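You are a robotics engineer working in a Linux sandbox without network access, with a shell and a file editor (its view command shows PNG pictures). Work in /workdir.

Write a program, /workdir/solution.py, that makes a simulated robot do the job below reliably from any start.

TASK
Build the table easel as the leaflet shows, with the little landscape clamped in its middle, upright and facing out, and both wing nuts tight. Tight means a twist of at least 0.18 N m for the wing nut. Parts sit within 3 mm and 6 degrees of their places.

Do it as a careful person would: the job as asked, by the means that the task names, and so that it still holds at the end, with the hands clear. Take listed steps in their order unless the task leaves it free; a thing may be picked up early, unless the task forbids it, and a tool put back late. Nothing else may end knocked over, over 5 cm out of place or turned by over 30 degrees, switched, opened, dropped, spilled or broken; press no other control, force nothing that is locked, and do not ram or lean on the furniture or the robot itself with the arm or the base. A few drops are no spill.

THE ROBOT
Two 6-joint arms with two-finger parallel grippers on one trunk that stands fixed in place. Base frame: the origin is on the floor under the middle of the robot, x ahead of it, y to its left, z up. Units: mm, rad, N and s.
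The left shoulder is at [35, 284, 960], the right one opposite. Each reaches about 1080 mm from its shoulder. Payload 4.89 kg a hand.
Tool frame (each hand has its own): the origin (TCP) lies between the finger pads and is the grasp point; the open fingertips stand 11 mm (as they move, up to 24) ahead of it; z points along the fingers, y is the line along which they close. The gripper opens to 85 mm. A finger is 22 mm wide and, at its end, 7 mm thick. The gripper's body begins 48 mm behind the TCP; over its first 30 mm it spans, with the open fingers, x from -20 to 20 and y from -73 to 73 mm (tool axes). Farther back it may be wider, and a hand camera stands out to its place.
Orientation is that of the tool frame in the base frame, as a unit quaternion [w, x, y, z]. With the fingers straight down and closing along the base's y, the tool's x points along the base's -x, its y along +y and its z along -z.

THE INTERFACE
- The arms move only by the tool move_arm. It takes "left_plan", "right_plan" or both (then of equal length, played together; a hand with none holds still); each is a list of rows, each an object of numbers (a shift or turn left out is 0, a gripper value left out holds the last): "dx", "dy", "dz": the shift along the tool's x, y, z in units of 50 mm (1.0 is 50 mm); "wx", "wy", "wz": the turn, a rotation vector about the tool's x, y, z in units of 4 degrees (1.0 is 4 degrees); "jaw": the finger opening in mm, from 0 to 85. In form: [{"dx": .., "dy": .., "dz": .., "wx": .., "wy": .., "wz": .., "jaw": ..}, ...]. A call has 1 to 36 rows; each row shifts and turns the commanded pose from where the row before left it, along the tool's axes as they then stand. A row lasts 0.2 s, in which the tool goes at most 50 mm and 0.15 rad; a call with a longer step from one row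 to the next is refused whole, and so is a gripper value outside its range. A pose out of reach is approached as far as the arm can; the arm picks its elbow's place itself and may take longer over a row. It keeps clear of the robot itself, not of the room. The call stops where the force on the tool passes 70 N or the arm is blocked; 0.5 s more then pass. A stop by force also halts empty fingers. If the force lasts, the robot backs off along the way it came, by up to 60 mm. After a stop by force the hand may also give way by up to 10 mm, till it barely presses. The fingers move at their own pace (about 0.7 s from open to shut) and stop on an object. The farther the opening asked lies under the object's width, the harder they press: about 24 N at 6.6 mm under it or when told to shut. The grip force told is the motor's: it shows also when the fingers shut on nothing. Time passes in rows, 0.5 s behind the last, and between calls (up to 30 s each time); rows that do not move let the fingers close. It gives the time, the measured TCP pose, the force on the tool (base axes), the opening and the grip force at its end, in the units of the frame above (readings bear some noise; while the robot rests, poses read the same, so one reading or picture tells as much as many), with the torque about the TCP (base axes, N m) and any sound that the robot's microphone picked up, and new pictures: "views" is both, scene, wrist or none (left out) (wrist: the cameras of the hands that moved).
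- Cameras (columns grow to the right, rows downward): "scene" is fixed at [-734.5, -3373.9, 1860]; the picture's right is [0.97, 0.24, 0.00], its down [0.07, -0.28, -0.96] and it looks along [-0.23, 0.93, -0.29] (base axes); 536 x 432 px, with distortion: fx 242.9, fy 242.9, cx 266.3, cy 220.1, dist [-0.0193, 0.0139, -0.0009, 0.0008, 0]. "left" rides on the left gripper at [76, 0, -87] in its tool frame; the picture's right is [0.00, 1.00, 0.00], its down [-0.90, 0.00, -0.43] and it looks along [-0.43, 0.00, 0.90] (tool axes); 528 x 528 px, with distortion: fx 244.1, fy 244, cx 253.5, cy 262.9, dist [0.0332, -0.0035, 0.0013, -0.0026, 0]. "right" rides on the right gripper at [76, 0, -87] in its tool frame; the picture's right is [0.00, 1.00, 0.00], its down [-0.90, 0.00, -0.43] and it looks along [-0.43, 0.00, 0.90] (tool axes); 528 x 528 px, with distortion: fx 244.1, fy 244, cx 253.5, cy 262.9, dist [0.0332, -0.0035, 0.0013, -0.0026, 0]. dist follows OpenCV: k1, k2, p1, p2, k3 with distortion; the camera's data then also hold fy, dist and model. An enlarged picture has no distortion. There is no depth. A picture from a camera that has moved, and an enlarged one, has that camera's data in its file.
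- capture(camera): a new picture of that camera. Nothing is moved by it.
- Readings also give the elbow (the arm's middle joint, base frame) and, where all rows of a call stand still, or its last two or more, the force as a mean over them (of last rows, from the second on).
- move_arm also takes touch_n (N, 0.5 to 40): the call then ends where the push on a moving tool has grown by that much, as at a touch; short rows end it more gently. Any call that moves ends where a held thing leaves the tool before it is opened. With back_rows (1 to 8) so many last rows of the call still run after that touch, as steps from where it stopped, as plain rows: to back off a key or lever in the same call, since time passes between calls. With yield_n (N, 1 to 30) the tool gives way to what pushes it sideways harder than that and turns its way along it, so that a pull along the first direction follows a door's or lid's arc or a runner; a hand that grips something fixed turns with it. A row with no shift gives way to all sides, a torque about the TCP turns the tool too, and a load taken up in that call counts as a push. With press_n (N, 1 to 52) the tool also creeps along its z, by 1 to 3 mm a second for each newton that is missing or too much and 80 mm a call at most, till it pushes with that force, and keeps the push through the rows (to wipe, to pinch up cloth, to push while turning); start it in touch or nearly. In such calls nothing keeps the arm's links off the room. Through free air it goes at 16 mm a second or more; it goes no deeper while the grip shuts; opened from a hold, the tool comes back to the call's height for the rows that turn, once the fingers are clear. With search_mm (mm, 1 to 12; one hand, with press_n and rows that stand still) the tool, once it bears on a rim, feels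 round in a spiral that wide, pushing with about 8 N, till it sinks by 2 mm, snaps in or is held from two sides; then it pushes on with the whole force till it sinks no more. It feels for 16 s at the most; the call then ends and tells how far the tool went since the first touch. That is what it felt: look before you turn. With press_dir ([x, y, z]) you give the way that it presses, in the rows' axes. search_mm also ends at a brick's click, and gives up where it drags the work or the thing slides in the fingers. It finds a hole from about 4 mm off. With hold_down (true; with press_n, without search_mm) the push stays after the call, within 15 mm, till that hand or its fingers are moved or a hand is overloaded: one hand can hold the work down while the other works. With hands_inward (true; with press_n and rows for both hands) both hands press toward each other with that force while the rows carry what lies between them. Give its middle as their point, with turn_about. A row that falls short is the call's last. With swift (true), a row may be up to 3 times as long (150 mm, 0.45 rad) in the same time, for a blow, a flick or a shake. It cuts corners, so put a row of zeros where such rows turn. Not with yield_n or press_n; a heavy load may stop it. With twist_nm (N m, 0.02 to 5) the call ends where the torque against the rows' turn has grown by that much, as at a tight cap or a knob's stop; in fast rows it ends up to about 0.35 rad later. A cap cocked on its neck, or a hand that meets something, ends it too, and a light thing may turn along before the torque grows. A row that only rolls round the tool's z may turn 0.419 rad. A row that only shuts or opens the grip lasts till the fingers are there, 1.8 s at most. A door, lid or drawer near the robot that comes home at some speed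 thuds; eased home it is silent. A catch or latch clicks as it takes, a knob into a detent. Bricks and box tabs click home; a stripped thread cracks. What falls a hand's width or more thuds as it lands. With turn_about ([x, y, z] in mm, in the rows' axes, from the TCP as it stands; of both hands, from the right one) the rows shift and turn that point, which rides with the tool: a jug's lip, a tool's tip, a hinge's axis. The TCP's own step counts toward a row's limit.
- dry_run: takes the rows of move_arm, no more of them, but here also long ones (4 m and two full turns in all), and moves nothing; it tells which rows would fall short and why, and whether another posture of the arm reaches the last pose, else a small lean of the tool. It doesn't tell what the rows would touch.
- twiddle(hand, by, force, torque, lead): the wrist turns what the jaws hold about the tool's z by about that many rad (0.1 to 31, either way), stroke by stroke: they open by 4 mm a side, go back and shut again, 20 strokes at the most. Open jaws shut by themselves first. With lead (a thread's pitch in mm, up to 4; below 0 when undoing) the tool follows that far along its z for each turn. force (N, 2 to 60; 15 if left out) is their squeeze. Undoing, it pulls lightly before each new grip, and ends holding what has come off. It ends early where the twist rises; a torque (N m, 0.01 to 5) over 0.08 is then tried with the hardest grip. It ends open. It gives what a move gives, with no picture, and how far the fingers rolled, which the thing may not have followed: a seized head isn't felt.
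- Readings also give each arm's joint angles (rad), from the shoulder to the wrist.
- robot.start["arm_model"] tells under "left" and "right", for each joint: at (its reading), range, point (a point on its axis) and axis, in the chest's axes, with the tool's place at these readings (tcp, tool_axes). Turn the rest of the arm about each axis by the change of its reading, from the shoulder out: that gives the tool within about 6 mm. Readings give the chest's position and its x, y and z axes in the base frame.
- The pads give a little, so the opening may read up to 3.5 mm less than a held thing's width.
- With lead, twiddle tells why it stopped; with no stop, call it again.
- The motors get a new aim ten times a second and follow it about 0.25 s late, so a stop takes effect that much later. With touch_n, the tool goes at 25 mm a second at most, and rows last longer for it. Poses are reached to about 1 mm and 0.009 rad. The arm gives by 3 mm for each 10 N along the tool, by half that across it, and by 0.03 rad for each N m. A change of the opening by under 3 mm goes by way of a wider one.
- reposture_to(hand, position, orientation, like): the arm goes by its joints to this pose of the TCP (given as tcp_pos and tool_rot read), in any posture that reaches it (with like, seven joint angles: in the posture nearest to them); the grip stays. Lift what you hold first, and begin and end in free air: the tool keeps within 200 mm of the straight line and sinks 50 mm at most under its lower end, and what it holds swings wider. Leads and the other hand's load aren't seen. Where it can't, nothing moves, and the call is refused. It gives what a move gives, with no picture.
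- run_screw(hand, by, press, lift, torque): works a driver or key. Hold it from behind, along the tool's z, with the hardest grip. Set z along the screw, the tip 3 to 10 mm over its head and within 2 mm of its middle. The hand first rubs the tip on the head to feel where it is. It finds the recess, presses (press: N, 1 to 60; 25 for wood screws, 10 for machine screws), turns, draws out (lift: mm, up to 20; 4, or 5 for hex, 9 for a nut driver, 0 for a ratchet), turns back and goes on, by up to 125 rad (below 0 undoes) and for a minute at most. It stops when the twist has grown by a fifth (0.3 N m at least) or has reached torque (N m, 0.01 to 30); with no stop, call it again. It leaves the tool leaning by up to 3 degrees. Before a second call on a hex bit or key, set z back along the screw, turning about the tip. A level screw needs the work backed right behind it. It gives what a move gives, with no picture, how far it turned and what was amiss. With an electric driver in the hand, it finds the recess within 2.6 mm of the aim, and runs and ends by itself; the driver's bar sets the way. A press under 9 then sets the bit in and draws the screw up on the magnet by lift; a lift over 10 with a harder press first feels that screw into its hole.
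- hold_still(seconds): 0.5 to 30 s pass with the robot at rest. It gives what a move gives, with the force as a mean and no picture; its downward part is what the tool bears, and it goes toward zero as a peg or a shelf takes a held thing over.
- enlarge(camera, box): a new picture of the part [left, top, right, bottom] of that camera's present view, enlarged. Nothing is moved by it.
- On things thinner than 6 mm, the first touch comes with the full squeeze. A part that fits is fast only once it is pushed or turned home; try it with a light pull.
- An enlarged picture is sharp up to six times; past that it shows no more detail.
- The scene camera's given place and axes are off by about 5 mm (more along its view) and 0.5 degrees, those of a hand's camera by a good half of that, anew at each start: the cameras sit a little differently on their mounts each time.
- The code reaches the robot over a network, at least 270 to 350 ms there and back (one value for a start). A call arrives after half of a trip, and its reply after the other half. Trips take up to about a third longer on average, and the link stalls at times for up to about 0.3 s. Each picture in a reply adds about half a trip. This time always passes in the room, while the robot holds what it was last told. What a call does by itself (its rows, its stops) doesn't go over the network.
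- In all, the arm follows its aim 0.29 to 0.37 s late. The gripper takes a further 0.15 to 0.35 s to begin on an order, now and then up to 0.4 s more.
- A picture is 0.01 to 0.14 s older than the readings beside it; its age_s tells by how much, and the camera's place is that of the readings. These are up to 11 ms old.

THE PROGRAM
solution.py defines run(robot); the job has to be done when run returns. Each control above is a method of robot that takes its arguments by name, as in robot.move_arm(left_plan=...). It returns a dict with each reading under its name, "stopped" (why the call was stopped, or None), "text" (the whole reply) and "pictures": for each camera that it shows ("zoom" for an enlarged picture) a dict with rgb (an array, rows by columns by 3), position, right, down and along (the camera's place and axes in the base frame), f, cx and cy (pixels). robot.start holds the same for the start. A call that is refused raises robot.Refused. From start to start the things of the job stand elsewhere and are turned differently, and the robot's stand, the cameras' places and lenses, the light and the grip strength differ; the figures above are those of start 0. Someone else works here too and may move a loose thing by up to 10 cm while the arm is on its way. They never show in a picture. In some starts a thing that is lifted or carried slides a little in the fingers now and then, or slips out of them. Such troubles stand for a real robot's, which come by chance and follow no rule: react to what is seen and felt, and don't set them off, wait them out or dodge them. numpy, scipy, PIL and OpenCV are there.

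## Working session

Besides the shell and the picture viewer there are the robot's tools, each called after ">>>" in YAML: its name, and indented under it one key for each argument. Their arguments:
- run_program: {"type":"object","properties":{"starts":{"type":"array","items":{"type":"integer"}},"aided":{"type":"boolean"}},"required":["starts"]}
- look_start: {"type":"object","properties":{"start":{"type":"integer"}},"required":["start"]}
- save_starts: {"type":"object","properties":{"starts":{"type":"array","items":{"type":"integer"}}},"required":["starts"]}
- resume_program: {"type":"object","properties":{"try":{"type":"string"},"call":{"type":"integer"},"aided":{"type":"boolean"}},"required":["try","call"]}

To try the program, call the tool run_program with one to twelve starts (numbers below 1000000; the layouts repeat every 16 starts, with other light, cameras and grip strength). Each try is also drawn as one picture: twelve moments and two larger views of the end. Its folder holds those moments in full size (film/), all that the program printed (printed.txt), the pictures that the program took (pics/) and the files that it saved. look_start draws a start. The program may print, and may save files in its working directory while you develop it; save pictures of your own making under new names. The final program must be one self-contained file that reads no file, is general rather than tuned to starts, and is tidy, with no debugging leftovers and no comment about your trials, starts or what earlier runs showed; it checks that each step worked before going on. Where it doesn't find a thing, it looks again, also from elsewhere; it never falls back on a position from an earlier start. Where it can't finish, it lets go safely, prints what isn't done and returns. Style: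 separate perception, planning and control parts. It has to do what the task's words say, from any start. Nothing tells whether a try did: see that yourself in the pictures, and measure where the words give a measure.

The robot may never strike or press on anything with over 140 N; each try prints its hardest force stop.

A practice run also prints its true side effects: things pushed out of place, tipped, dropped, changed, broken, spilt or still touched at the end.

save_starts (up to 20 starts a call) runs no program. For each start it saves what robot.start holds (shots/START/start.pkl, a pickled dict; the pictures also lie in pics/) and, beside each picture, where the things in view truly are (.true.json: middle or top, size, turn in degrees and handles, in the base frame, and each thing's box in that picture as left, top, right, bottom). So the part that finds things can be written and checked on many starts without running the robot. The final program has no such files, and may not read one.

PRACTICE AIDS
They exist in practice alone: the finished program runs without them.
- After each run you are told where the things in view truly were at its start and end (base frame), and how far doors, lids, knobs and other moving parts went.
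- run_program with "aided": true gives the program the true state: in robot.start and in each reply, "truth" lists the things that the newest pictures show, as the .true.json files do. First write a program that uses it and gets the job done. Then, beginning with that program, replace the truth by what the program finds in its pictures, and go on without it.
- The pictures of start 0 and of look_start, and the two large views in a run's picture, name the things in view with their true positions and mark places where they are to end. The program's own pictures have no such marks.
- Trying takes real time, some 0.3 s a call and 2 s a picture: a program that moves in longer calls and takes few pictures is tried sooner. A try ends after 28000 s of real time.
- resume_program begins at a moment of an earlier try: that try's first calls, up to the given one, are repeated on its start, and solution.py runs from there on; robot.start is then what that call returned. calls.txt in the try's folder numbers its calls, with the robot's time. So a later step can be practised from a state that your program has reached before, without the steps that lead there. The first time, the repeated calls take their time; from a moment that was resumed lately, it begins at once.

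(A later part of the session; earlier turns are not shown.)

```bash
cd /workdir; cat src/e_planning.py
```

```text
# ======================================================================================
# Planning, part 1: the arms' kinematics, clearances and routes.
# ======================================================================================

POINTING_DOWN = np.diag([1.0, -1.0, -1.0, 1.0])


def chain(a, b, count, radius):
    """Spheres (x, y, z, radius) from a to b, for one pair of points or a batch of them."""
    a, b = np.asarray(a, float), np.asarray(b, float)
    centres = np.stack([a + (b - a) * k for k in np.linspace(0, 1, count)], axis=-2)
    return np.concatenate([centres, np.full(centres.shape[:-1] + (1,), float(radius))], axis=-1)


@functools.lru_cache(maxsize=64)
def hand_spheres(opening):
    """The gripper and its camera as spheres in the tool frame."""
    tip, pad = fingertip_reach(opening), opening / 2
    spheres = [chain((0, 0, -120), (0, 0, -180), 4, 41), chain((0, -20, -67), (0, 20, -67), 3, 21),
               chain((0, -20, -90), (0, 20, -90), 3, 26), chain((-46, 0, -95), (-46, 0, -110), 2, 17),
               chain((82, 0, -100), (82, 0, -100), 1, 22), chain((45, 0, -117), (62, 0, -109), 2, 11)]
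    for side in (-1, 1):
        spheres.append(chain((-7.5, side * (pad + 3.5), tip - 3.7), (7.5, side * (pad + 3.5), tip - 3.7), 4, 3.7))
        for x in (-1, 1):
            spheres += [chain((5 * x, side * (pad + 7), tip - 15), (5 * x, side * (pad + 7), tip - 35), 3, 7),
                        chain((6 * x, side * (pad + 23), tip - 47), (6 * x, side * 58, tip - 98), 5, 10),
                        chain((11 * x, side * (pad + 9), tip - 45), (11 * x, side * 15, -75), 3, 9)]
    return np.vstack(spheres)


@functools.lru_cache(maxsize=None)
def shape_spheres(shape):
    """Points all over a part, as spheres of no size."""
    points = np.vstack([shape.corners, shape.points])
    _, picked = np.unique(np.rint(points / 14), axis=0, return_index=True)
    return np.c_[points[picked], np.zeros(len(picked))]


def carried(poses, spheres):
    """Spheres given in a moving frame, at each of its poses."""
    centres = np.einsum("nij,kj->nki", poses[:, :3, :3], spheres[:, :3]) + poses[:, None, :3, 3]
    return np.concatenate([centres, np.broadcast_to(spheres[:, 3:], centres.shape[:2] + (1,))], axis=2)


def sphere_gaps(a, b):
    """For each step, the least gap between two sets of spheres."""
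    p, q = a[..., :3], b[..., :3].swapaxes(1, 2)
    squares = (p * p).sum(axis=2, keepdims=True) + (q * q).sum(axis=1, keepdims=True) - 2 * p @ q
    return ((np.sqrt(np.abs(squares)) - b[:, None, :, 3]).min(axis=2) - a[..., 3]).min(axis=1)


class Kinematics:
    """One six-joint arm, in the posture with its elbow up and its wrist outward."""

    def __init__(self, model, chest):
        points, axes = np.array(model["point"]) + chest, np.array(model["axis"])
        across = axes[1]
        self.foot, self.side = points[0], np.sign(axes[0][2])
        self.upper = np.linalg.norm(np.cross(points[3] - points[1], across))
        self.fore = np.linalg.norm(np.cross(points[4] - points[3], across))
        self.offset = abs((points[5] - points[0]) @ across)
        self.link = abs((points[6] - points[5]) @ axes[5])
        self.hand = abs((np.array(model["tcp"]) + chest - points[5]) @ axes[6])
        self.limits = np.delete(np.array(model["range"]), 2, axis=0) + (0.04, -0.04)
        self.limits[2] = 0.22, 2.76
        self.limits[4] = 0.45, 2.48

    def forward(self, joints):
        """Tool poses and the spheres of the links, for a batch of joint angles."""
        q = np.atleast_2d(joints).T[:, :, None]
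        out = np.hstack([np.cos(q[0]), np.sin(self.side * q[0]), 0 * q[0]])
        inward = self.side * np.cross(UP, out)
        elbow = self.foot + self.upper * (np.sin(q[1]) * out + np.cos(q[1]) * UP)
        start = elbow + self.fore * (np.sin(q[1] + q[2]) * out + np.cos(q[1] + q[2]) * UP)
        pitch = q[1] + q[2] - q[3]
        link = np.cos(pitch) * out - np.sin(pitch) * UP
        z = -(np.cos(pitch) * UP + np.sin(pitch) * out) * np.sin(q[4]) + inward * np.cos(q[4])
        x = -link * np.cos(q[5]) - np.cross(z, link) * np.sin(self.side * q[5])
        second = start + self.offset * inward
        third = second + self.link * link
        poses = np.tile(np.eye(4), (len(z), 1, 1))
        poses[:, :3] = np.stack([x, np.cross(z, x), z, third + self.hand * z], axis=2)
        foot = self.foot + 0 * out
        trunk = np.hstack([chain(foot - 130 * UP, foot, 3, 68),
                           chain(foot + 138 * inward, elbow + 138 * inward, 7, 60),
                           chain(elbow, elbow + 70 * inward, 2, 62)])
        wrist = np.hstack([chain(start - 15 * inward, second, 4, 46), chain(second - 20 * link, third, 4, 46),
                           chain(third - 20 * z, third + 35 * z, 2, 45)])
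        return poses, trunk, chain(elbow, start, 9, 46), wrist

    def tool(self, joints):
        return self.forward(joints)[0][0]

    def spheres(self, joints):
        """The whole arm, roughly, with its hand and camera."""
        poses, *links = self.forward(joints)
        hand = np.vstack([chain((0, 0, -20), (0, 0, -140), 3, 70), (82, 0, -100, 25)])
        return np.vstack([link[0] for link in links] + [carried(poses, hand)[0]])

    def solve(self, pose):
        """The joint angles for a tool pose, or None where it is out of reach."""
        x, z = pose[:3, 0], pose[:3, 2]
        third = pose[:3, 3] - self.hand * z - self.foot
        radius = math.hypot(third[0], third[1])
        if radius < self.offset + 25:
            return None
        bearing = math.atan2(third[1], third[0]) - self.side * math.asin(self.offset / radius)
        out = np.array([math.cos(bearing), math.sin(bearing), 0.0])
        swing = math.acos(np.clip(self.side * (out[0] * z[1] - out[1] * z[0]), -1, 1))
        pitch = math.atan2(-z @ out, -z[2])
        link = math.cos(pitch) * out - math.sin(pitch) * UP
        ahead, high = (third - self.link * link) @ out, (third - self.link * link)[2]
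        bend = (ahead ** 2 + high ** 2 - self.upper ** 2 - self.fore ** 2) / (2 * self.upper * self.fore)
        if abs(bend) > 1:
            return None
        elbow = math.acos(bend)
        shoulder = math.atan2(ahead, high) - math.atan2(self.fore * math.sin(elbow), self.upper + self.fore * bend)
        roll = self.side * math.atan2(pose[:3, 1] @ link, -x @ link)
        joints = np.array([self.side * bearing, shoulder, elbow, shoulder + elbow - pitch, swing, roll])
        return joints if ((joints >= self.limits[:, 0]) & (joints <= self.limits[:, 1])).all() else None

    def trace(self, poses):
        """Joint angles for a row of close tool poses, as far as the arm can follow them."""
        joints = []
        for pose in poses:
            solved = self.solve(pose)
            if solved is None or joints and np.abs(solved - joints[-1]).max() > 0.5:
                break
            joints.append(solved)
        return np.array(joints)


def between(a, b, step, angle):
    """Poses from a to b, both included, at most a step (mm) and an angle (degrees) apart."""
    twist = pose_twist(inv(a) @ b)
    count = max(1, math.ceil(np.linalg.norm(twist[:3]) / step), math.ceil(np.linalg.norm(twist[3:]) / DEG / angle))
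    return [a @ twist_pose(twist * k / count) for k in range(count + 1)]


def through(poses, step, angle):
    """Poses along straight moves through these poses."""
    return poses[:1] + [pose for a, b in zip(poses, poses[1:]) for pose in between(a, b, step, angle)[1:]]


class Planner:
    """Clearances and routes for one arm, among the things of the scene and the other arm."""

    STAND = Solid(box_corners((-140, 160), (-530, 530), (745, 797)))
    MAST = chain((-40, 0, 820), (-40, 0, 1560), 12, 60)
    MARGIN = 22.0
    FOLDED = (-0.2, 1.6, 1.4, math.pi / 2)
    PARKED = np.array([-0.5, -0.3, 1.1, 0.8, math.pi / 2, 0.0])
    SWEEP = np.array([1, 1, 0.6, 0.5, 0.4, 0.2])    # about how far the hand goes with each joint, in m

    def __init__(self, hand, other, scene):
        self.hand, self.other, self.scene = hand, other, scene
        self.arm = hand.arm
        self.bumps = np.zeros((0, 6))    # joint angles at which the arm has met something unknown

    def own_spheres(self, jaw=None):
        """The hand as it is, with its load, and as it will be once its fingers have gone to this opening."""
        hand = self.hand
        spheres = [hand_spheres(opening) for opening in {round(hand.opening), round(jaw or hand.opening)}]
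        if hand.load:
            spheres.append(carried(hand.held[None], shape_spheres(hand.load.shape))[0])
        return np.vstack(spheres)

    def clearance(self, joints, spheres, ignore=(), other_aside=False):
        """The least gap at each set of joint angles, with these spheres (tool frame) for the hand."""
        poses, trunk, forearm, wrist = self.arm.forward(joints)
        hand = carried(poses, spheres)
        moving = np.hstack([hand, wrist, forearm])
        whole = np.hstack([moving, trunk[:, 3:]])
        other = self.other.arm.spheres(self.PARKED if other_aside else self.other.joints)
        reach = (np.linalg.norm(moving[..., :2] - self.arm.foot[:2], axis=2) + moving[..., 3]).max(axis=1)
        from_bumps = np.abs(np.atleast_2d(joints)[:, None] - self.bumps) @ self.SWEEP * 1000
        return np.min([self.scene.gaps(moving, ignore).min(axis=1),
                       from_bumps.min(axis=1, initial=math.inf) - 150,
                       (self.scene.elbowroom if self.scene.wall is None else math.inf) - reach,
                       (self.STAND.clearance(moving[..., :3]) - moving[..., 3]).min(axis=1) - 8,
                       (self.STAND.clearance(forearm[..., :3]) - forearm[..., 3]).min(axis=1) - 36,
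                       sphere_gaps(whole, self.MAST[None]),
                       sphere_gaps(whole, other[None]) - 35,
                       sphere_gaps(hand, np.hstack([trunk, forearm[:, :-1]])) - 30,
                       sphere_gaps(wrist, trunk) - 20], axis=0)

    def lowest(self, joints, opening):
        """The height of the lowest point of the hand and wrist."""
        poses, _, _, wrist = self.arm.forward(joints)
        spheres = np.hstack([carried(poses, hand_spheres(opening)), wrist])
        return (spheres[..., 2] - spheres[..., 3]).min()

    def exits(self, pose, room):
        """Ways out from a tool pose that close in on nothing, as (length, joint angles), shortest first.

        They lead back along the fingers or not, then up, and inward too where the reach demands it.
        """
        inward = unit((self.arm.foot - pose[:3, 3]) * (1, 1, 0))
        exits = {}
        for back, share in itertools.product((0, 72), (0.0, 0.3, 0.8)):
            corner = pose @ shift(z=-back)
            path = [pose @ shift(z=-step) for step in range(0, back, 12)]
            path += [shift(*(height * (UP + share * inward))) @ corner for height in range(0, 372, 12)]
            joints = self.arm.trace(path)
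            if len(joints):
                gaps = room(joints)
                clear = np.logical_and.accumulate(gaps >= min(gaps[0] - 2.0, self.MARGIN)).sum()
                for steps in (0, 4, 9, 15, 22, 30):
                    if back // 12 + steps < clear:
                        exits.setdefault(back + 12 * steps, joints[:back // 12 + steps + 1])
        return sorted(exits.items(), key=first)

    def route(self, goal, jaw=None):
        """Joint angles along a clear way from where the arm is to a tool pose, or None."""
        room = functools.partial(self.clearance, spheres=self.own_spheres(jaw))
        starts = self.exits(self.hand.aim, room) or [(0, self.hand.joints[None])]
        ends = self.exits(goal, room)
        if not ends or room(ends[0][1][0])[0] < -2.0:
            return None
        for (_, out), (_, back) in sorted(itertools.product(starts, ends), key=lambda pair: pair[0][0] + pair[1][0]):
            way = self.extended(out, back[-1], room)
            if way is not None:
                return np.vstack([way, back[-2::-1]])
        return self.detour([way for _, way in starts], [way for _, way in ends], room)

    def extended(self, way, joints, room):
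        """A way, led on to these joint angles, or None if that is not passable."""
        link = np.linspace(way[-1], joints, 2 + int(np.abs((joints - way[-1]) * self.SWEEP).max() / 0.02))
        return np.vstack([way[:-1], link]) if self.passable(link, room) else None

    def detour(self, starts, ends, room):
        """A route by way of scattered postures, the nearest first: ways grow from both ends till two meet."""
        random = np.random.default_rng(0)
        a, b = starts[0][0], ends[0][0]
        folded = np.r_[(a[0] + b[0]) / 2, self.FOLDED, (a[5] + b[5]) / 2]
        stops = random.dirichlet((0.6, 0.6, 0.6), 700) @ np.array([a, b, folded]) + random.normal(0, 0.25, (700, 6))
        stops = np.clip(stops, *self.arm.limits.T)
        level = self.arm.forward(np.vstack([a, b, stops]))[0][:, 2, 2]
        stops = stops[level[2:] < level[:2].max() + 0.2]
        stops = stops[room(stops) > self.MARGIN + 10]
        for stop in sorted(stops, key=lambda stop: self.apart(a, stop) + self.apart(stop, b))[::2]:
            grown = []
            for ways in starts, ends:
                nearest = sorted(ways, key=lambda way: self.apart(way[-1], stop))[:2]
                way = next((way for way in (self.extended(way, stop, room) for way in nearest) if way is not None), None)
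                if way is not None:
                    ways.append(way)
                    grown.append(way)
            if len(grown) == 2:
                return self.shortened(np.vstack([grown[0], grown[1][-2::-1]]), room)
        return None

    def shortened(self, way, room):
        """A way with its needless bends cut off."""
        for share in (0.1, 0.25, 0.4, 0.55):
            start = int(share * len(way))
            for end in range(int(0.9 * len(way)), start + 4, -max(3, len(way) // 8)):
                cut = self.extended(way[:start + 1], way[end], room)
                if cut is not None:
                    way = np.vstack([cut, way[end + 1:]])
                    break
        return way

    def passable(self, joints, room):
        """Whether a way keeps the margin. Near its ends it may have less, but must not close in."""
        points = self.arm.forward(joints)[0][:, :3, 3]
        needed = np.full(len(joints), self.MARGIN)
        for point, gap in zip(points[[0, -1]], room(joints[[0, -1]])):
            needed = np.minimum(needed, gap - 2.0 + 0.15 * np.maximum(np.linalg.norm(points - point, axis=1) - 40, 0))
        return all((room(joints[k::4]) >= needed[k::4]).all() for k in (0, 2, 1, 3) if k < len(joints))

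    def view_pose(self, target, bearing, slant, distance):
        """A tool pose whose camera sees the target from this bearing, slanted from the vertical."""
        frame = turn("z", bearing) @ POINTING_DOWN @ turn("y", -max(0.0, slant - 20))
        way = apply(turn("z", bearing) @ turn("y", slant), UP)
        return shift(*(target + distance * way - apply(frame, self.hand.mount.camera[:3, 3]))) @ frame

    def view_poses(self, target, distances, slants, bearings=range(0, 360, 30)):
        """The clear ones of these view poses, as (tool pose, joint angles)."""
        poses = [self.view_pose(target, *spot) for spot in itertools.product(bearings, slants, distances)]
        solved = [(pose, q) for pose, q in ((pose, self.arm.solve(pose)) for pose in poses) if q is not None]
        if not solved:
            return []
        gaps = self.clearance([q for _, q in solved], self.own_spheres(), other_aside=True)
        return [pair for pair, gap in zip(solved, gaps) if gap > self.MARGIN]

    def apart(self, a, b):
        """A measure of how far the arm has to move between two sets of joint angles."""
        return float(np.abs(a - b) @ self.SWEEP)

    def travel(self, joints):
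        return self.apart(self.hand.joints, joints)
```

```bash
cd /workdir; cat src/f_grips.py
```

```text
# ======================================================================================
# Planning, part 2: grips, and which hand takes a part where.
# ======================================================================================

Grip = collections.namedtuple("Grip", "pose width opening cost mounts")
Carry = collections.namedtuple("Carry", "cost planner grip goal seat")
Flip = collections.namedtuple("Flip", "rest grips release")

STANDOFF = 45.0    # how far back along its fingers a hand stands before and after a grip
LIFT = 40.0        # how far a part is lifted straight up before it is carried

# How high over its seat each part must be to be clear of the easel, and from where it leaves that in view.
ENTRY = {"upright": BASE_TOP - MORTISE_FLOOR, "ledge": STUD_Z - LEDGE_Z, "canvas": LEDGE_TOP - GROOVE_FLOOR,
         "clamp": STUD_Z - SEATS["clamp"][0][2, 3], "rail": STUD_Z - RAIL_Z, "nut": STUD_Z - RAIL_Z - RAIL_TOP}
VIEWPOINT = {"ledge": (0, -60, 14), "canvas": (0, -36, 26), "clamp": (0, -42, 14), "rail": (0, -24, 14), "nut": (0, 0, 36)}
HOVER = collections.defaultdict(lambda: 5.0, canvas=16.0)    # how far over that height it is lined up with its seat
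SLIDERS = ("ledge", "clamp")    # the parts that go down over the uprights' shoulders
STROKE = 300       # degrees through which a hand must be free to roll over a nut


def grips_from_above(frame, width, plays, offsets, tilts, cost=0.0, best_tilt=0, flips=(0, 180), mounts=True):
    """Grips that close along the frame's y, with the fingertips down to the frame's origin."""
    grips = []
    for flip, tilt, offset, play in itertools.product(flips, tilts, offsets, plays):
        height = 6 * math.cos(tilt * DEG) + 10 * abs(math.sin(tilt * DEG))
        pose = (frame @ shift(offset, 0, height) @ turn("z", flip) @ POINTING_DOWN @ turn("y", tilt)
                @ shift(z=6 - fingertip_reach(width)))
        price = cost + abs(tilt - best_tilt) / 12 + abs(offset) / 15 + (plays[0] - play) / 10
        grips.append(Grip(pose, width, width + play, price, mounts))
    return grips


def upright_grips():
    """Slanted grips on a lying upright, with the camera toward its foot; the steepest near its top."""
    frame = shift(0, -5, 88) @ turn("x", -90) @ turn("z", 90)
    return (grips_from_above(frame, 20, (16, 8), (0, -25, -50), (45, 35, 25, 52), best_tilt=45, flips=(0,))
            + grips_from_above(frame, 20, (16, 8), (-94,), (58, 65), -3.0, best_tilt=45, flips=(0,)))


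def canvas_grips(depth, tilts, cost):
    """Grips on the canvas's top edge that leave one of its ends in the camera's view."""
    return [grip for yaw in (0, 180) for offsets, more in (((0, 20, 40), (0, 15)), ((-20, -40), ())) for grip in
            grips_from_above(turn("z", yaw) @ shift(z=CANVAS_TOP - depth), CANVAS_DEPTH, (16,), offsets, more + tilts,
                             cost, flips=(0,))]


def nut_grips():
    """Grips on a nut's hub, roughly along its wings, and on the tips of its wings."""
    hub, tips = shift(z=1.8), shift(z=7) @ turn("z", 90)
    return (grips_from_above(hub, HUB, (16, 10), (0,), (0,))
            + grips_from_above(hub, HUB, (16, 10), (0,), (-12, 12, -25, 25), mounts=False)
            + grips_from_above(tips, WINGSPAN, (14,), (0,), (0, -12, 12, -25, 25), 2.0, mounts=False))


GRIPS = {
    "upright": upright_grips(),
    "ledge": grips_from_above(shift(0, sum(LIP) / 2, GROOVE_FLOOR + 2), LIP[1] - LIP[0], (5.5,), (0, -5, 5), (0,))
    + grips_from_above(shift(z=5), 53, (14, 8), (0, -25, 25), (0, -20, 20, -40, 40), mounts=False),
    "canvas": canvas_grips(36, (-15, -30, 30), 0.0) + canvas_grips(26, (-15, -30, 30, -45, 45), 2.0),
    "clamp": grips_from_above(shift(z=5), 53, (14, 8), (0, -12, 12), (0, -12, 12, -30, 30)),
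    "rail": grips_from_above(shift(z=2), 24, (16, 8), (0, -12, 12), (0, -15, 15, -30, 30)),
    "nut": nut_grips(),
}


def grabs(kind, rest):
    """Any grips on a part that lies low on the table. They serve only to bring it out of a tight place."""
    grips = []
    for yaw in range(0, 180, 30):
        lying = turn("z", yaw) @ rest
        length, width, height = np.ptp(apply(lying, SHAPES[kind].corners), axis=0)
        if max(width, height) < 60:
            offsets = (0,) if kind == "nut" else length * np.array([-0.38, -0.13, 0.13, 0.38])
            grips += grips_from_above(inv(lying) @ shift(z=1.8), width, (8,), offsets, (0, -25, 25, -50, 50), 5.0, mounts=False)
    return grips


def leaning_grips(frame, width, offsets, slants):
    """Grips with the hand leaning toward the frame's -x, and its camera on either side."""
    return [grip for flip, sign in ((0, 1), (180, -1)) for grip in
            grips_from_above(frame, width, (9,), offsets, sign * np.array(slants), flips=(flip,), mounts=False)]


def nut_flips():
    """A toppled nut is pinched at its wing tips, and let go on its side or so that it falls onto its foot."""
    flips = []
    for rest, tilt in itertools.product(TOPPLED["nut"], (15, 28, 90)):
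        release = resting("nut", turn("x", tilt - lean(rest)) @ rest)
        frame = inv(rest) @ shift(0, apply(rest, (0, 0, 14.5))[1], 0.3) @ turn("z", 90)
        grips = leaning_grips(frame, WINGSPAN - 1, (3,), (0, 12, 24, 35, 48, 60))
        if tilt < lean(rest) - 10:
            flips.append(Flip(rest, [grip for grip in grips if pose_slant(release @ grip.pose) < 66], raised(release, 2)))
    return flips


def bar_flips(kind):
    """A toppled bar is stood on its end, and from there laid down the right way up."""
    flips = []
    for rest, yaw in itertools.product(RESTS[kind] + TOPPLED[kind][:-2], (0, 180)):
        lying = turn("z", yaw) @ rest
        on_end = resting(kind, turn("y", 90) @ lying)
        width = np.ptp(apply(lying, SHAPES[kind].corners)[:, 1])
        grips = leaning_grips(inv(lying) @ shift(z=3), width, (-20, -45), (30, 40, 50, 60))
        flips.append(Flip(on_end, grips, lying) if rest is RESTS[kind][0] else Flip(lying, grips, on_end))
    return flips


FLIPS = {"nut": nut_flips(), **{kind: bar_flips(kind) for kind in ("ledge", "clamp", "rail")}}


def flips_from(kind, pose):
    """The ways to turn a part on from this pose; none if it is the right way up."""
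    return [flip for flip in FLIPS.get(kind, ()) if nearest_rest(kind, flip.rest) is nearest_rest(kind, pose)]


def corner_first(side, tilt, inset, depth):
    """An upright over its mortise, tilted (1 is the most) toward a side and away from the hand.

    The lowest corner of its foot lies by the inset within the mortise's walls, and by the depth under its rim.
    """
    return (shift(side * (10 - inset), inset - 7, ENTRY["upright"] - depth)
            @ turn("x", 11 * tilt) @ turn("y", 8 * tilt * side) @ shift(-10 * side, 7, 0))


def entry_stages(kind, seat):
    """A part's poses relative to its seat: where it is looked at, where it hovers, and on until it has entered.

    An upright fits too closely to be aimed. One corner dips in as far as it goes and slides against the walls,
    and there the upright straightens.
    """
    if kind == "upright":
        stages = ((1, 3.5, -14), (1, 3.5, -2), (1, 3.5, 2.0),
                  (1, -1.7, 3.2), (0.45, -1.7, 4.0), (0.17, -1.3, 6.5), (0, -0.7, 12))
        return [corner_first(np.sign(seat[0, 3] * seat[0, 0]), *stage) for stage in stages]
    depth = STUD_TIP - SHOULDER + 11 if kind in SLIDERS else 6
    return [raised(stage, ENTRY[kind]) for stage in (shift(*VIEWPOINT[kind]), shift(z=HOVER[kind]), shift(z=-depth))]


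def turned_seats(kind, seat):
    """The poses of a part that come to the same thing in its seat."""
    yaws = {"upright": (0, 180), "rail": (0, 180), "nut": range(0, 360, 30)}.get(kind, (0,))
    return [seat @ turn("z", yaw) for yaw in yaws]


class Chooser:
    """Weighs the ways in which the hands could bring a part to its seat."""

    def __init__(self, scene, planners):
        self.scene, self.planners = scene, planners

    def path_cost(self, planner, poses, opening, ignore):
        """The cost of straight moves through these tool poses: less for more room and an easier posture."""
        path = through(poses, 9.0, 4.0)
        joints = planner.arm.trace(path)
        if len(joints) < len(path):
            return math.inf
        room = planner.clearance(joints, hand_spheres(opening), ignore + ["table"], other_aside=True).min()
        if room < 2.0 or planner.lowest(joints, opening) < self.scene.table - 0.5:
            return math.inf
        slack = np.minimum(joints - planner.arm.limits[:, 0], planner.arm.limits[:, 1] - joints).min()
        return 4 * ramp(room, 14.0, 2.0) ** 2 + 3 * ramp(slack, 0.25, 0.0)

    def pick_cost(self, planner, thing, pose, grip):
        """The cost of taking the thing up from a pose, or of setting it down there."""
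        tool = pose @ grip.pose
        if planner.arm.solve(tool) is None or pose_slant(tool) > 67 or abs(tool[2, 1]) > 0.1:
            return math.inf
        ignore = [thing, self.scene.holder] if thing is self.scene.canvas else [thing]
        cost = self.path_cost(planner, [tool @ shift(z=-STANDOFF), tool], grip.opening, ignore)
        if cost < math.inf:
            cost += self.path_cost(planner, [tool, raised(tool, LIFT)], grip.width, ignore) / 3
        return cost + grip.cost

    def mount_cost(self, planner, thing, seat, grip):
        """The cost of bringing the thing down into its seat and of letting go there."""
        goal = self.scene.base.pose @ seat
        tool = goal @ grip.pose
        if not grip.mounts or planner.arm.solve(tool) is None:
            return math.inf
        stages = entry_stages(thing.kind, seat)
        poses = [goal @ stage @ grip.pose for stage in stages[:2] + stages[-1:]] + [tool]
        if thing.kind == "nut":
            stroke = poses[:1] + [tool @ turn("z", angle) for angle in np.linspace(0, STROKE, 4)]
            return self.path_cost(planner, stroke, 60.0, [thing] + self.scene.easel())
        cost = self.path_cost(planner, poses, grip.width, [thing])
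        if cost < math.inf:
            cost += self.retreat(planner, thing, tool, grip.opening)[0] / 2
        return cost

    def retreat(self, planner, thing, tool, opening):
        """The cost and the end of an open hand's way off a thing: back along its fingers, or else straight up."""
        back, up = tool @ shift(z=-STANDOFF), raised(tool, STANDOFF)
        cost = self.path_cost(planner, [tool, back], opening, [thing])
        return (cost, back) if cost < math.inf else (self.path_cost(planner, [tool, up], opening, [thing]) + 2, up)

    def hand_cost(self, planner):
        return 0.0 if planner.hand.calibrated else 3.0

    def mountings(self, thing, seat, holds=None):
        """For each (planner, grip) pair that can mount the thing, its cheapest way."""
        ways = []
        for planner, grip in holds or itertools.product(self.planners, GRIPS[thing.kind]):
            cost, turned = min(((self.mount_cost(planner, thing, turned, grip), turned)
                                for turned in turned_seats(thing.kind, seat)), key=first)
            if cost < math.inf:
                ways.append(Carry(cost + self.hand_cost(planner), planner, grip, None, turned))
        return ways

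    def best_pick(self, thing, pose, ways, bound=math.inf):
        """The cheapest of these ways for a thing at a pose, if one costs less than the bound. Or None."""
        best = None
        for way in sorted(ways, key=lambda way: way.cost + way.grip.cost):
            if way.cost + way.grip.cost >= bound:
                break
            cost = way.cost + self.pick_cost(way.planner, thing, pose, way.grip)
            if cost < bound:
                best, bound = way._replace(cost=cost), cost
        return best

    def free_places(self, thing, rest, count):
        """Other poses on the table that leave room around the thing, as unlike each other as can be."""
        scene, points = self.scene, shape_spheres(thing.shape)[::2]
        turns = np.array([turn("z", yaw) @ rest for yaw in range(0, 360, 10)])
        places = np.vstack([shift(*spot) @ turns for spot in scene.spots(thing)])
        places = places[scene.supports(thing, places)]
        if thing.pose is not None:
            places = places[np.abs((places - thing.pose) * (120, 120, 120, 1)).max(axis=(1, 2)) > 30]
        rooms = np.concatenate([scene.gaps(carried(some, points), [thing, "table"]).min(axis=1)
                                for some in np.array_split(places, 1 + len(places) // 500)])
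        places, rooms = places[rooms > 14], np.minimum(rooms[rooms > 14], 45)
        marks = carried(places, np.c_[np.eye(3) * 120, np.zeros(3)]).reshape(-1, 12)
        chosen, apart = [], np.full(len(places), 1e4)
        while len(chosen) < min(count, len(places)):
            chosen.append(np.argmax(apart * rooms))
            apart = np.minimum(apart, np.linalg.norm(marks - marks[chosen[-1]], axis=1))
        return list(places[chosen])

    def relay(self, thing, ways, picks, release):
        """A move of the thing, by one of the picks, to a free place from where one of the ways leads on. Or None."""
        drops = [pick._replace(cost=pick.cost - pick.grip.cost) for pick in picks]
        best = None
        for place in self.free_places(thing, release, 70) if picks else ():
            risk = max(self.scene.overhang(apply(place, thing.shape.corners)).max(), 0) / 8
            bound = best.cost - risk if best else math.inf
            onward = self.best_pick(thing, settled(thing.kind, place, self.scene.table), ways, bound - picks[0].cost)
            way = onward and self.best_pick(thing, place, drops, bound - onward.cost)
            if way:
                best = way._replace(cost=way.cost + onward.cost + risk, goal=place)
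        return best

    def picks(self, thing, grips):
        """The cheapest few ways to take a thing up."""
        picks = [Carry(self.pick_cost(planner, thing, thing.pose, grip) + self.hand_cost(planner), planner, grip, None, None)
                 for planner, grip in itertools.product(self.planners, grips)]
        return sorted((pick for pick in picks if pick.cost < math.inf), key=first)[:8]

    def righting(self, thing, ways):
        """The cheapest carry that turns a toppled thing the right way up, or halfway there. Or None."""
        carries = [self.relay(thing, self.sequels(thing.kind, flip.release, ways), self.picks(thing, flip.grips), flip.release)
                   for flip in flips_from(thing.kind, thing.pose)]
        return min(filter(None, carries), key=first, default=None)

    def sequels(self, kind, release, ways):
        """What can follow when a part is let go so: a flip, or else these ways into a seat or a move on the table."""
        flips = flips_from(kind, release)
        grips = [grip for flip in flips for grip in flip.grips] or GRIPS[kind]
        return [Carry(8.0, planner, grip, None, None) for planner in self.planners for grip in grips] + ([] if flips else ways)

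    def choose(self, thing, ways):
        """The next carry of a thing, or None."""
        if not ways:
            return None
        carry = self.righting(thing, ways) if flips_from(thing.kind, thing.pose) else self.forwarding(thing, ways)
        return carry or self.relay(thing, self.sequels(thing.kind, thing.rest, ways),
                                   self.picks(thing, grabs(thing.kind, thing.rest)), thing.rest)

    def forwarding(self, thing, ways):
        """The cheapest carry of a thing: into a seat by one of these ways, or else to a better place. Or None."""
        direct = self.best_pick(thing, thing.pose, ways)
        if direct is None or direct.cost > min(way.cost + way.grip.cost for way in ways) + 8:
            relay = self.relay(thing, ways, self.picks(thing, GRIPS[thing.kind]), thing.rest)
            if relay and (direct is None or relay.cost + 4 < direct.cost):
                return relay
        return direct

    def next_carry(self, kind):
        """Which loose part of a kind to take next and how, so that all of them get mounted most easily."""
        loose = [thing for thing in self.scene.of_kind(kind) if thing.seat is None]
        ways = [self.mountings(loose[0], seat) for seat in self.scene.open_seats(kind)]
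        plans = [[(thing, self.choose(thing, way)) for thing, way in zip(order, ways)]
                 for order in itertools.permutations(loose)]

        def cost(step):
            return 100.0 if step[1] is None else step[1].cost + 4 * (step[1].seat is None)

        return min(min(plans, key=lambda plan: sum(map(cost, plan))), key=cost)

    def onward(self, planner, may_mount):
        """Where to take the thing that a hand holds: into a seat, or else onto the table. Or None."""
        thing, grip = planner.hand.load, planner.hand.hold
        seats = self.scene.open_seats(thing.kind)
        ways = [way for seat in seats if may_mount for way in self.mountings(thing, seat, [(planner, grip)])]
        if ways:
            return min(ways, key=first)
        ways = [way for seat in seats for way in self.mountings(thing, seat)]
        relay = self.relay(thing, ways, [Carry(0.0, planner, grip, None, None)], thing.rest)
        drops = (Carry(self.pick_cost(planner, thing, place, grip), planner, grip, place, None)
                 for place in self.free_places(thing, thing.rest, 150))
        return relay or next((drop for drop in drops if drop.cost < math.inf), None)
```

```bash
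cd /workdir; cat src/j_job.py; grep -E 'PRINT|OFF|next_carry|fit ledge' runs/043_start134/log.txt | cut -c1-200 | head -20;  grep -E 'PRINT|OFF|next_carry|fit ledge' runs/043_start143/log.txt | cut -c1-200 | head -20
```

```text
# ======================================================================================
# Control, part 4: the steps of the job.
# ======================================================================================

ORDER = ("upright", "ledge", "canvas", "clamp", "rail", "nut")
BEARS_ON = {"upright": (), "ledge": ("upright",), "canvas": ("ledge",), "clamp": ("upright", "canvas"),
            "rail": ("upright", "clamp"), "nut": ("rail",)}
NUDGES = ((0, 0), (0, 0), (0, -1), (1, 0), (0, 1), (-1, 0))    # mm along the seat's x and y, try after try
SEATED = 2.8    # mm over its seat at which a part counts as down
STAYS = {"upright": 18.0, "ledge": math.inf, "clamp": math.inf}    # and up to which it stays in if it is let go


class Builder:
    """Takes the parts up and mounts them, in the leaflet's order."""

    ROUNDS = 14      # carries allowed for one part
    SETBACKS = 5     # and how many of them may go wrong

    def __init__(self, robot):
        self.rig = Rig(robot)
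        self.scene = self.rig.scene
        self.looker = Looker(self.rig)
        self.chooser = Chooser(self.scene, self.rig.planners)
        self.faults = []

    def holder(self):
        """The planner of the hand that holds a part, or None."""
        return next((planner for planner in self.rig.planners if planner.hand.load), None)

    def approach(self, thing, carry):
        """Bring the open hand to stand before the thing. Returns whether it still lies as was planned for."""
        planner, grip = carry.planner, carry.grip
        self.rig.go(planner, thing.pose @ grip.pose @ shift(z=-STANDOFF), grip.opening)
        return (self.looker.check_loose(planner, thing)
                and self.chooser.pick_cost(planner, thing, thing.pose, grip) < math.inf)

    def grasp(self, thing, hand, grip):
        """Close the hand on the thing before which it stands."""
        tool, before = thing.pose @ grip.pose, hand.aim
        hand.line(between(before, tool, 9.0, 180)[1])
        least = HUB / 2 if thing.kind == "nut" and not grip.mounts else grip.width - 4.5
        if hand.feel(tool, 5.0, 4.0) > 4.0 or not least < hand.grip(0.0) < grip.width + 2.0:
            hand.grip(grip.opening)
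            hand.line(before, 8.0)
            raise Trouble(f"the fingers missed the {thing.kind}")
        along = (inv(hand.tool) @ thing.pose - inv(grip.pose))[:3, 3]
        hand.load, hand.hold = thing, grip._replace(pose=grip.pose @ shift(-along[0], 0, -along[2]), width=hand.opening)
        thing.pose = thing.seat = None
        self.scene.holder_empty |= thing is self.scene.canvas

    def release(self, planner):
        """Open the hand and take it off its part."""
        hand, thing = planner.hand, planner.hand.load
        thing.pose, hand.load = hand.tool @ hand.held, None
        hand.grip(hand.hold.opening)
        hand.line(self.chooser.retreat(planner, thing, hand.aim, hand.hold.opening)[1], 8.0)

    def fetch(self, kind):
        """Take up the next part of a kind. Returns what to do with it, or None if things lie otherwise by now."""
        for thing in self.scene.of_kind(kind):
            if thing.pose is None:
                self.looker.relocate(self.rig.surveyor(), thing, self.scene.base.middle)
                return None
        thing, carry = self.chooser.next_carry(kind)
        if carry is None:
            self.looker.relocate(self.rig.surveyor(), thing, thing.middle)
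            raise Trouble(f"no hand can get at the {kind}")
        hand = carry.planner.hand
        if not hand.calibrated:
            self.looker.calibrate(carry.planner)
        if not self.approach(thing, carry):
            return None
        self.grasp(thing, hand, carry.grip)
        hand.line(raised(hand.aim, LIFT), 8.0)
        return carry

    def set_down(self, carry):
        """Put the held part on the table."""
        planner, hand = carry.planner, carry.planner.hand
        thing, hold = hand.load, hand.hold
        self.rig.go(planner, raised(carry.goal, LIFT) @ hold.pose)
        seen = self.looker.fit_load(hand, [hand.picture()]) > 0.5
        if not seen:
            hand.hold = hold
        if hand.feel(raised(carry.goal, 5) @ hand.hold.pose, 3.0, 5.0) > 2.5 and seen:
            self.scene.shunned.append(carry.goal[:3, 3])
            hand.line(raised(carry.goal, LIFT) @ hand.hold.pose, 8.0)
            raise Trouble(f"something lies where the {thing.kind} was to be put")
        hand.feel(raised(carry.goal, -8) @ hand.hold.pose, 2.5, 1.0)
        self.release(planner)
        self.scene.put(thing, settled(thing.kind, carry.goal, self.scene.table))
        self.looker.check_loose(planner, thing)

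    def sight(self, planner, seat):
        """Look at the held part and at where it is to go. Returns the pose that it should end in."""
        hand, kind = planner.hand, planner.hand.load.kind
        entry = raised(self.scene.base.pose @ seat, ENTRY[kind])
        views, corners = [hand.picture()], hand.load.shape.corners
        held, low = apply(hand.tool @ hand.held, corners), corners[:, 2] <= LEDGE_TOP
        in_view = views[0].shows(held) & (corners[:, 2] <= CANVAS_TOP)
        views.append(hand.close_up(np.vstack([held[low | in_view], apply(entry, corners[low])]), 25.0))
        if self.looker.fit_load(hand, views) < 0.4:
            raise Askew(f"the {kind} does not sit in the fingers as it should")
        if self.looker.fit_easel(hand, views, BEARS_ON[kind]) < 0.35:
            self.looker.relocate_easel()
            raise Trouble("the easel was not where it had been")
        goal = self.scene.seat_pose(kind, seat, views[0].eye)
        return self.looker.fit_stud(hand, goal, views[1:]) if kind == "nut" else goal

    def enter(self, hand, tools):
        """Feel the held part through these tool poses, from the first on. Returns whether it went in."""
        if hand.load.kind != "upright":
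            return hand.follow(through(tools, 1.1, 2.0)[1:], touch_n=3.0) and hand.force[2] < 3
        deeper = 4.0 - hand.feel(raised(tools[1], -4.0), 2.0, 0.7)
        tools = [hand.aim] + [raised(tool, -deeper) for tool in tools[2:]]
        return hand.follow(through(tools, 2.5, 2.0), touch_n=10.0) and hand.force[2] < 3

    def lower(self, hand, goal):
        """Take a part that has entered down to its seat. Returns how far over it the part bears on something."""
        for nudge in NUDGES:
            tool = goal @ shift(*nudge) @ hand.hold.pose
            if hand.tool[2, 3] > tool[2, 3] + 7:
                hand.feel(raised(tool, 4), 8.0, 3.0)
            if hand.tool[2, 3] < tool[2, 3] + 7:
                hand.feel(raised(tool, -5), 5.0, 1.0)
            height = hand.tool[2, 3] - tool[2, 3]
            if height < -SEATED and not hand.stopped:
                height = math.inf
            if height < SEATED:
                break
            if hand.load.kind != "upright":
                self.looker.fit_load(hand, [hand.picture()])
            hand.line(raised(goal, (hand.tool @ hand.held)[2, 3] - goal[2, 3] + 3) @ hand.hold.pose, 3.0, 2.0)
        return height

    def withdraw(self, hand, goal):
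        """Draw a part straight up off the easel. Returns False, with the part pushed back, if the easel clings to it."""
        tool = goal @ hand.hold.pose
        depth = ENTRY[hand.load.kind] + tool[2, 3] - hand.tool[2, 3]
        clear = raised(hand.aim, max(depth, 0) + HOVER[hand.load.kind])
        drawn = hand.line(clear, 5.0) if depth < 5 else hand.feel(clear, 4.0, 3.0) < 3
        if drawn and hand.rest()[2] > -3.0:
            return True
        hand.feel(raised(tool, -5), 12.0, 2.0)
        return False

    def insert(self, carry):
        """Bring the held part into its seat, or else back to where it is clear of the easel."""
        planner, hand, seat = carry.planner, carry.planner.hand, carry.seat
        kind = hand.load.kind
        stages = entry_stages(kind, seat)
        self.rig.go(planner, self.scene.base.pose @ seat @ stages[0] @ hand.hold.pose)
        for nudge in np.multiply(NUDGES, 2 if kind in SLIDERS else 1):
            goal = self.sight(planner, seat)
            tools = [goal @ shift(*nudge) @ stage @ hand.hold.pose for stage in stages]
            hand.line(tools[1], 10.0)
            if kind == "nut":
                wrench = Wrench(hand, goal @ shift(*nudge))
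                if wrench.catch():
                    return self.fasten(hand, wrench, seat)
            elif (self.enter(hand, tools[1:]) and self.lower(hand, goal) < STAYS.get(kind, SEATED)
                  or not self.withdraw(hand, goal)):
                return self.leave(planner, goal, seat)
            hand.line(tools[0], 6.0, 3.0)
        raise Trouble(f"the {kind} does not go in")

    def leave(self, planner, goal, seat):
        """Let go of a part in its seat and see how it sits there; grip it again and put it right if need be."""
        hand, part, grip = planner.hand, planner.hand.load, planner.hand.hold
        for tries_left in (2, 1, 0):
            self.release(planner)
            part.pose, part.seat = goal, seat
            off = self.looker.fit_mounted(hand, part)
            if off is None:
                part.seat = None
                return self.looker.relocate(planner, part, goal[:3, 3])
            if off[2] < 2.0 and (part.kind != "canvas" or abs(off[0]) < 1.5):
                return None
            if not tries_left:
                return self.faults.append(f"the {part.kind} does not sit quite in its place")
            goal = self.scene.seat_pose(part.kind, seat, goal[:3, 3])
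            self.grasp(part, hand, grip)
            if part.kind == "canvas":
                hand.line(raised(hand.aim, 3.0))
                hand.line(raised(goal, max(off[2], 0) + 3.0) @ hand.hold.pose, 3.0)
            self.lower(hand, goal)

    def fasten(self, hand, wrench, seat):
        """Tighten a nut that has caught, and take the hand off it."""
        nut, hand.load = hand.load, None
        try:
            wrench.tighten()
        finally:
            hand.grip(wrench.OPEN)
            hand.line(raised(hand.aim, STANDOFF), 8.0)
        nut.pose, nut.seat = wrench.seat @ turn("z", -wrench.angle), seat
        if wrench.height > 3.0:
            self.faults.append("a nut has jammed above the rail")

    def recover(self, planner):
        """Find the part that has slipped out of a hand."""
        hand = planner.hand
        thing, hand.load = hand.load, None
        hand.grip(hand.hold.opening)
        self.looker.relocate(planner, thing, (hand.tool @ hand.held)[:3, 3])

    def advance(self, kind, may_mount):
        """One carry of a part of this kind: into a seat, or to a better place on the table."""
        try:
            carry = self.chooser.onward(self.holder(), may_mount) if self.holder() else self.fetch(kind)
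            if carry and carry.seat is None:
                self.set_down(carry)
            elif carry:
                self.insert(carry)
                if kind == "canvas":
                    self.looker.check_facing(carry.planner)
        except Slipped as trouble:
            print(trouble)
            self.recover(self.holder())

    def mount(self, kind):
        """Bring one more part of a kind into a free seat."""
        open_seats, setbacks, may_mount = len(self.scene.open_seats(kind)), 0, True
        for _ in range(self.ROUNDS):
            try:
                self.advance(kind, may_mount)
            except Trouble as trouble:
                print(trouble)
                setbacks += 1
                may_mount = setbacks % 2 == 1 and not isinstance(trouble, Askew)
            if len(self.scene.open_seats(kind)) < open_seats:
                return
            if setbacks > self.SETBACKS:
                break
        raise Trouble(f"the {kind} could not be mounted")

    def build(self):
        self.looker.survey()
        self.scene.face_out()
        for kind in ORDER:
            while self.scene.open_seats(kind):
                self.mount(kind)

    def put_away(self):
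        """Take what is still held to a free place on the table."""
        if self.holder():
            self.advance(self.holder().hand.load.kind, False)

    def let_go(self):
        """Lower what is still held straight down, till it touches, and open the hand."""
        planner = self.holder()
        if planner:
            hand = planner.hand
            hand.feel(raised(hand.aim, self.scene.table - hand.tool[2, 3]), 3.0, 5.0)
            self.release(planner)

    def park(self):
        for planner in self.rig.planners:
            self.rig.park(planner)


def run(robot):
    builder = Builder(robot)
    for step in builder.build, builder.put_away, builder.put_away, builder.let_go, builder.park:
        try:
            step()
        except (Trouble, robot.Refused) as trouble:
            print(trouble)
    faults = builder.faults + [f"{kind} not mounted" for kind in ORDER for _ in builder.scene.open_seats(kind)]
    print("Not done: " + "; ".join(faults) if faults else "The easel is built.")
< next_carry cpu 1 upright left cost 0.1 slant 45 open 36 
   OFF upright [ 0.  -0.   0.1]
< next_carry cpu 1 upright left cost 1.4 slant 52 open 36 
   OFF upright [ 0.  -0.1  0.1]
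< next_carry cpu 0 None
    fit ledge moved [ 3.8  5.5  0.2 -0.2  0.3  0.1] agree 0.41 vs truth [130.5  96.4  63.1] yaw 3.8 tilt 0.3/0
    fit ledge moved [ 0.7 -2.5  0.   0.   0.   0.2] agree 0.91 vs truth [1.1 1.7 1.2] yaw -0.3 tilt 0.0/0
    fit ledge moved [-0.9  0.8  0.   0.   0.   0.2] agree 0.33 vs truth [ 35.2 -42.6   1.2] yaw -0.3 tilt 0.0/0
    fit ledge moved [0.5 4.8 0.  0.  0.  0.2] agree 0.44 vs truth [ 134.4 -142.4    1.2] yaw 17.2 tilt 0.0/0
    fit ledge moved [1.  2.3 0.  0.  0.  4.4] agree 0.42 vs truth [ 67.6 -85.9   1.2] yaw -1.1 tilt 0.0/0
    fit ledge moved [-0.8 -3.9  0.   0.   0.   0.2] agree 0.63 vs truth [6.2 5.5 1.2] yaw -0.3 tilt 0.0/0
    fit ledge moved [ 0.9 -7.3  0.   0.   0.   0.2] agree 0.35 vs truth [ 40.3 -38.6   1.2] yaw -0.3 tilt 0.0/0
    fit ledge moved [-0.5 -0.5  0.   0.   0.  -2.1] agree 0.27 vs truth [ 65.7 -86.4   1.2] yaw -7.5 tilt 0.0/0
    fit ledge moved [-0.6 -2.8  0.   0.   0.  -0.2] agree 0.82 vs truth [0.7 1.6 0.7] yaw -0.3 tilt 180.0/0
    fit ledge moved [-1.6 -1.3  0.   0.  -0.   0.4] agree 0.39 vs truth [ 67.5 -85.8   0.7] yaw -0.9 tilt 180.0/0
    fit ledge moved [ 0.8  2.6  0.   0.   0.  -0.1] agree 0.56 vs truth [0.9 1.5 0.7] yaw -0.4 tilt 180.0/0
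    fit ledge moved [ 3.4  1.1  0.   0.  -0.   0.2] agree 0.18 vs truth [ 68.8 -87.1   0.7] yaw -0.7 tilt 180.0/0
    fit ledge moved [-0.8  0.  -1.6  0.  -2.  -0. ] agree 0.40 vs truth [22.9 10.8 12.3] yaw 0.0 tilt 90.0/0
    fit ledge moved [ 2.2  0.   6.5  0.  -1.4 -0. ] agree 0.25 vs truth [ 163.8 -151.8   12.3] yaw 0.6 tilt 90.0/0
    fit ledge moved [ 1.5  0.   2.2  0.  -1.9 -0. ] agree 0.37 vs truth [23.6 11.  12.3] yaw 0.1 tilt 90.0/0
< next_carry cpu 1 upright right cost 0.8 slant 52 open 36 
   OFF upright [-0.  -0.1  0.1]
< next_carry cpu 1 upright right cost 6.6 slant 25 open 36 RELAY [ 271.  -319.1  726.3]
< next_carry cpu 0 upright right cost 4.5 slant 52 open 36 
   OFF upright [ 0.  -0.1  0.1]
< next_carry cpu 0 None
    fit ledge moved [ 1.1  1.8  0.7 -0.1  0.7 -0. ] agree 0.28 vs truth [186.5  25.6  61.9] yaw -21.0 tilt 0.7/0
    fit ledge moved [-0.4  0.3  0.   0.   0.   0.5] agree 0.86 vs truth [ 0.5  0.4 -0.4] yaw -0.5 tilt 0.0/0
    fit ledge moved [ 2.  -0.1  0.   0.   0.   0.5] agree 0.51 vs truth [-19.1  53.   -0.4] yaw -0.5 tilt 0.0/0
    fit ledge moved [-0.2  0.2  0.   0.   0.   5.3] agree 0.34 vs truth [ 12.8 -32.9  -0.4] yaw -0.7 tilt 0.0/0
    fit ledge moved [-0.  1.  0.  0.  0.  0.] agree 0.28 vs truth [-78.1  59.9  -0.4] yaw -21.0 tilt 0.0/0
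    fit ledge moved [ 0.3 -0.2  0.   0.   0.   0.6] agree 0.53 vs truth [ 0.5  0.3 -0.4] yaw -0.4 tilt 0.0/0
    fit ledge moved [0.1 0.4 0.  0.  0.  0.6] agree 0.38 vs truth [-20.   54.9  -0.4] yaw -0.4 tilt 0.0/0
    fit ledge moved [0.9 0.1 0.  0.  0.  5.3] agree 0.41 vs truth [ 13.1 -33.4  -0.4] yaw -0.7 tilt 0.0/0
    fit ledge moved [-0.1 -7.5  0.   0.   0.   0.1] agree 0.30 vs truth [-84.6  60.   -0.4] yaw -20.9 tilt 0.0/0
    fit ledge moved [ 0.2 -0.   0.   0.   0.  -0.6] agree 0.76 vs truth [ 0.2  0.1 -0.9] yaw -0.4 tilt 180.0/0
    fit ledge moved [ 0.6 -1.9 -0.   0.   0.  -0.5] agree 0.38 vs truth [ 12.3 -32.5  -0.9] yaw -0.5 tilt 180.0/0
    fit ledge moved [ 1.7  1.5 -0.   0.   0.  -0.4] agree 0.32 vs truth [ 2.  60.3 -0.9] yaw -0.6 tilt 180.0/0
    fit ledge moved [ 1.3 -0.9  0.   0.   0.  -2.4] agree 0.35 vs truth [-78.8  56.1  -0.9] yaw -21.1 tilt 180.0/0
    fit ledge moved [-0.2  0.1  0.  -0.   0.  -0.6] agree 0.62 vs truth [ 0.2  0.1 -0.9] yaw -0.4 tilt 180.0/0
```

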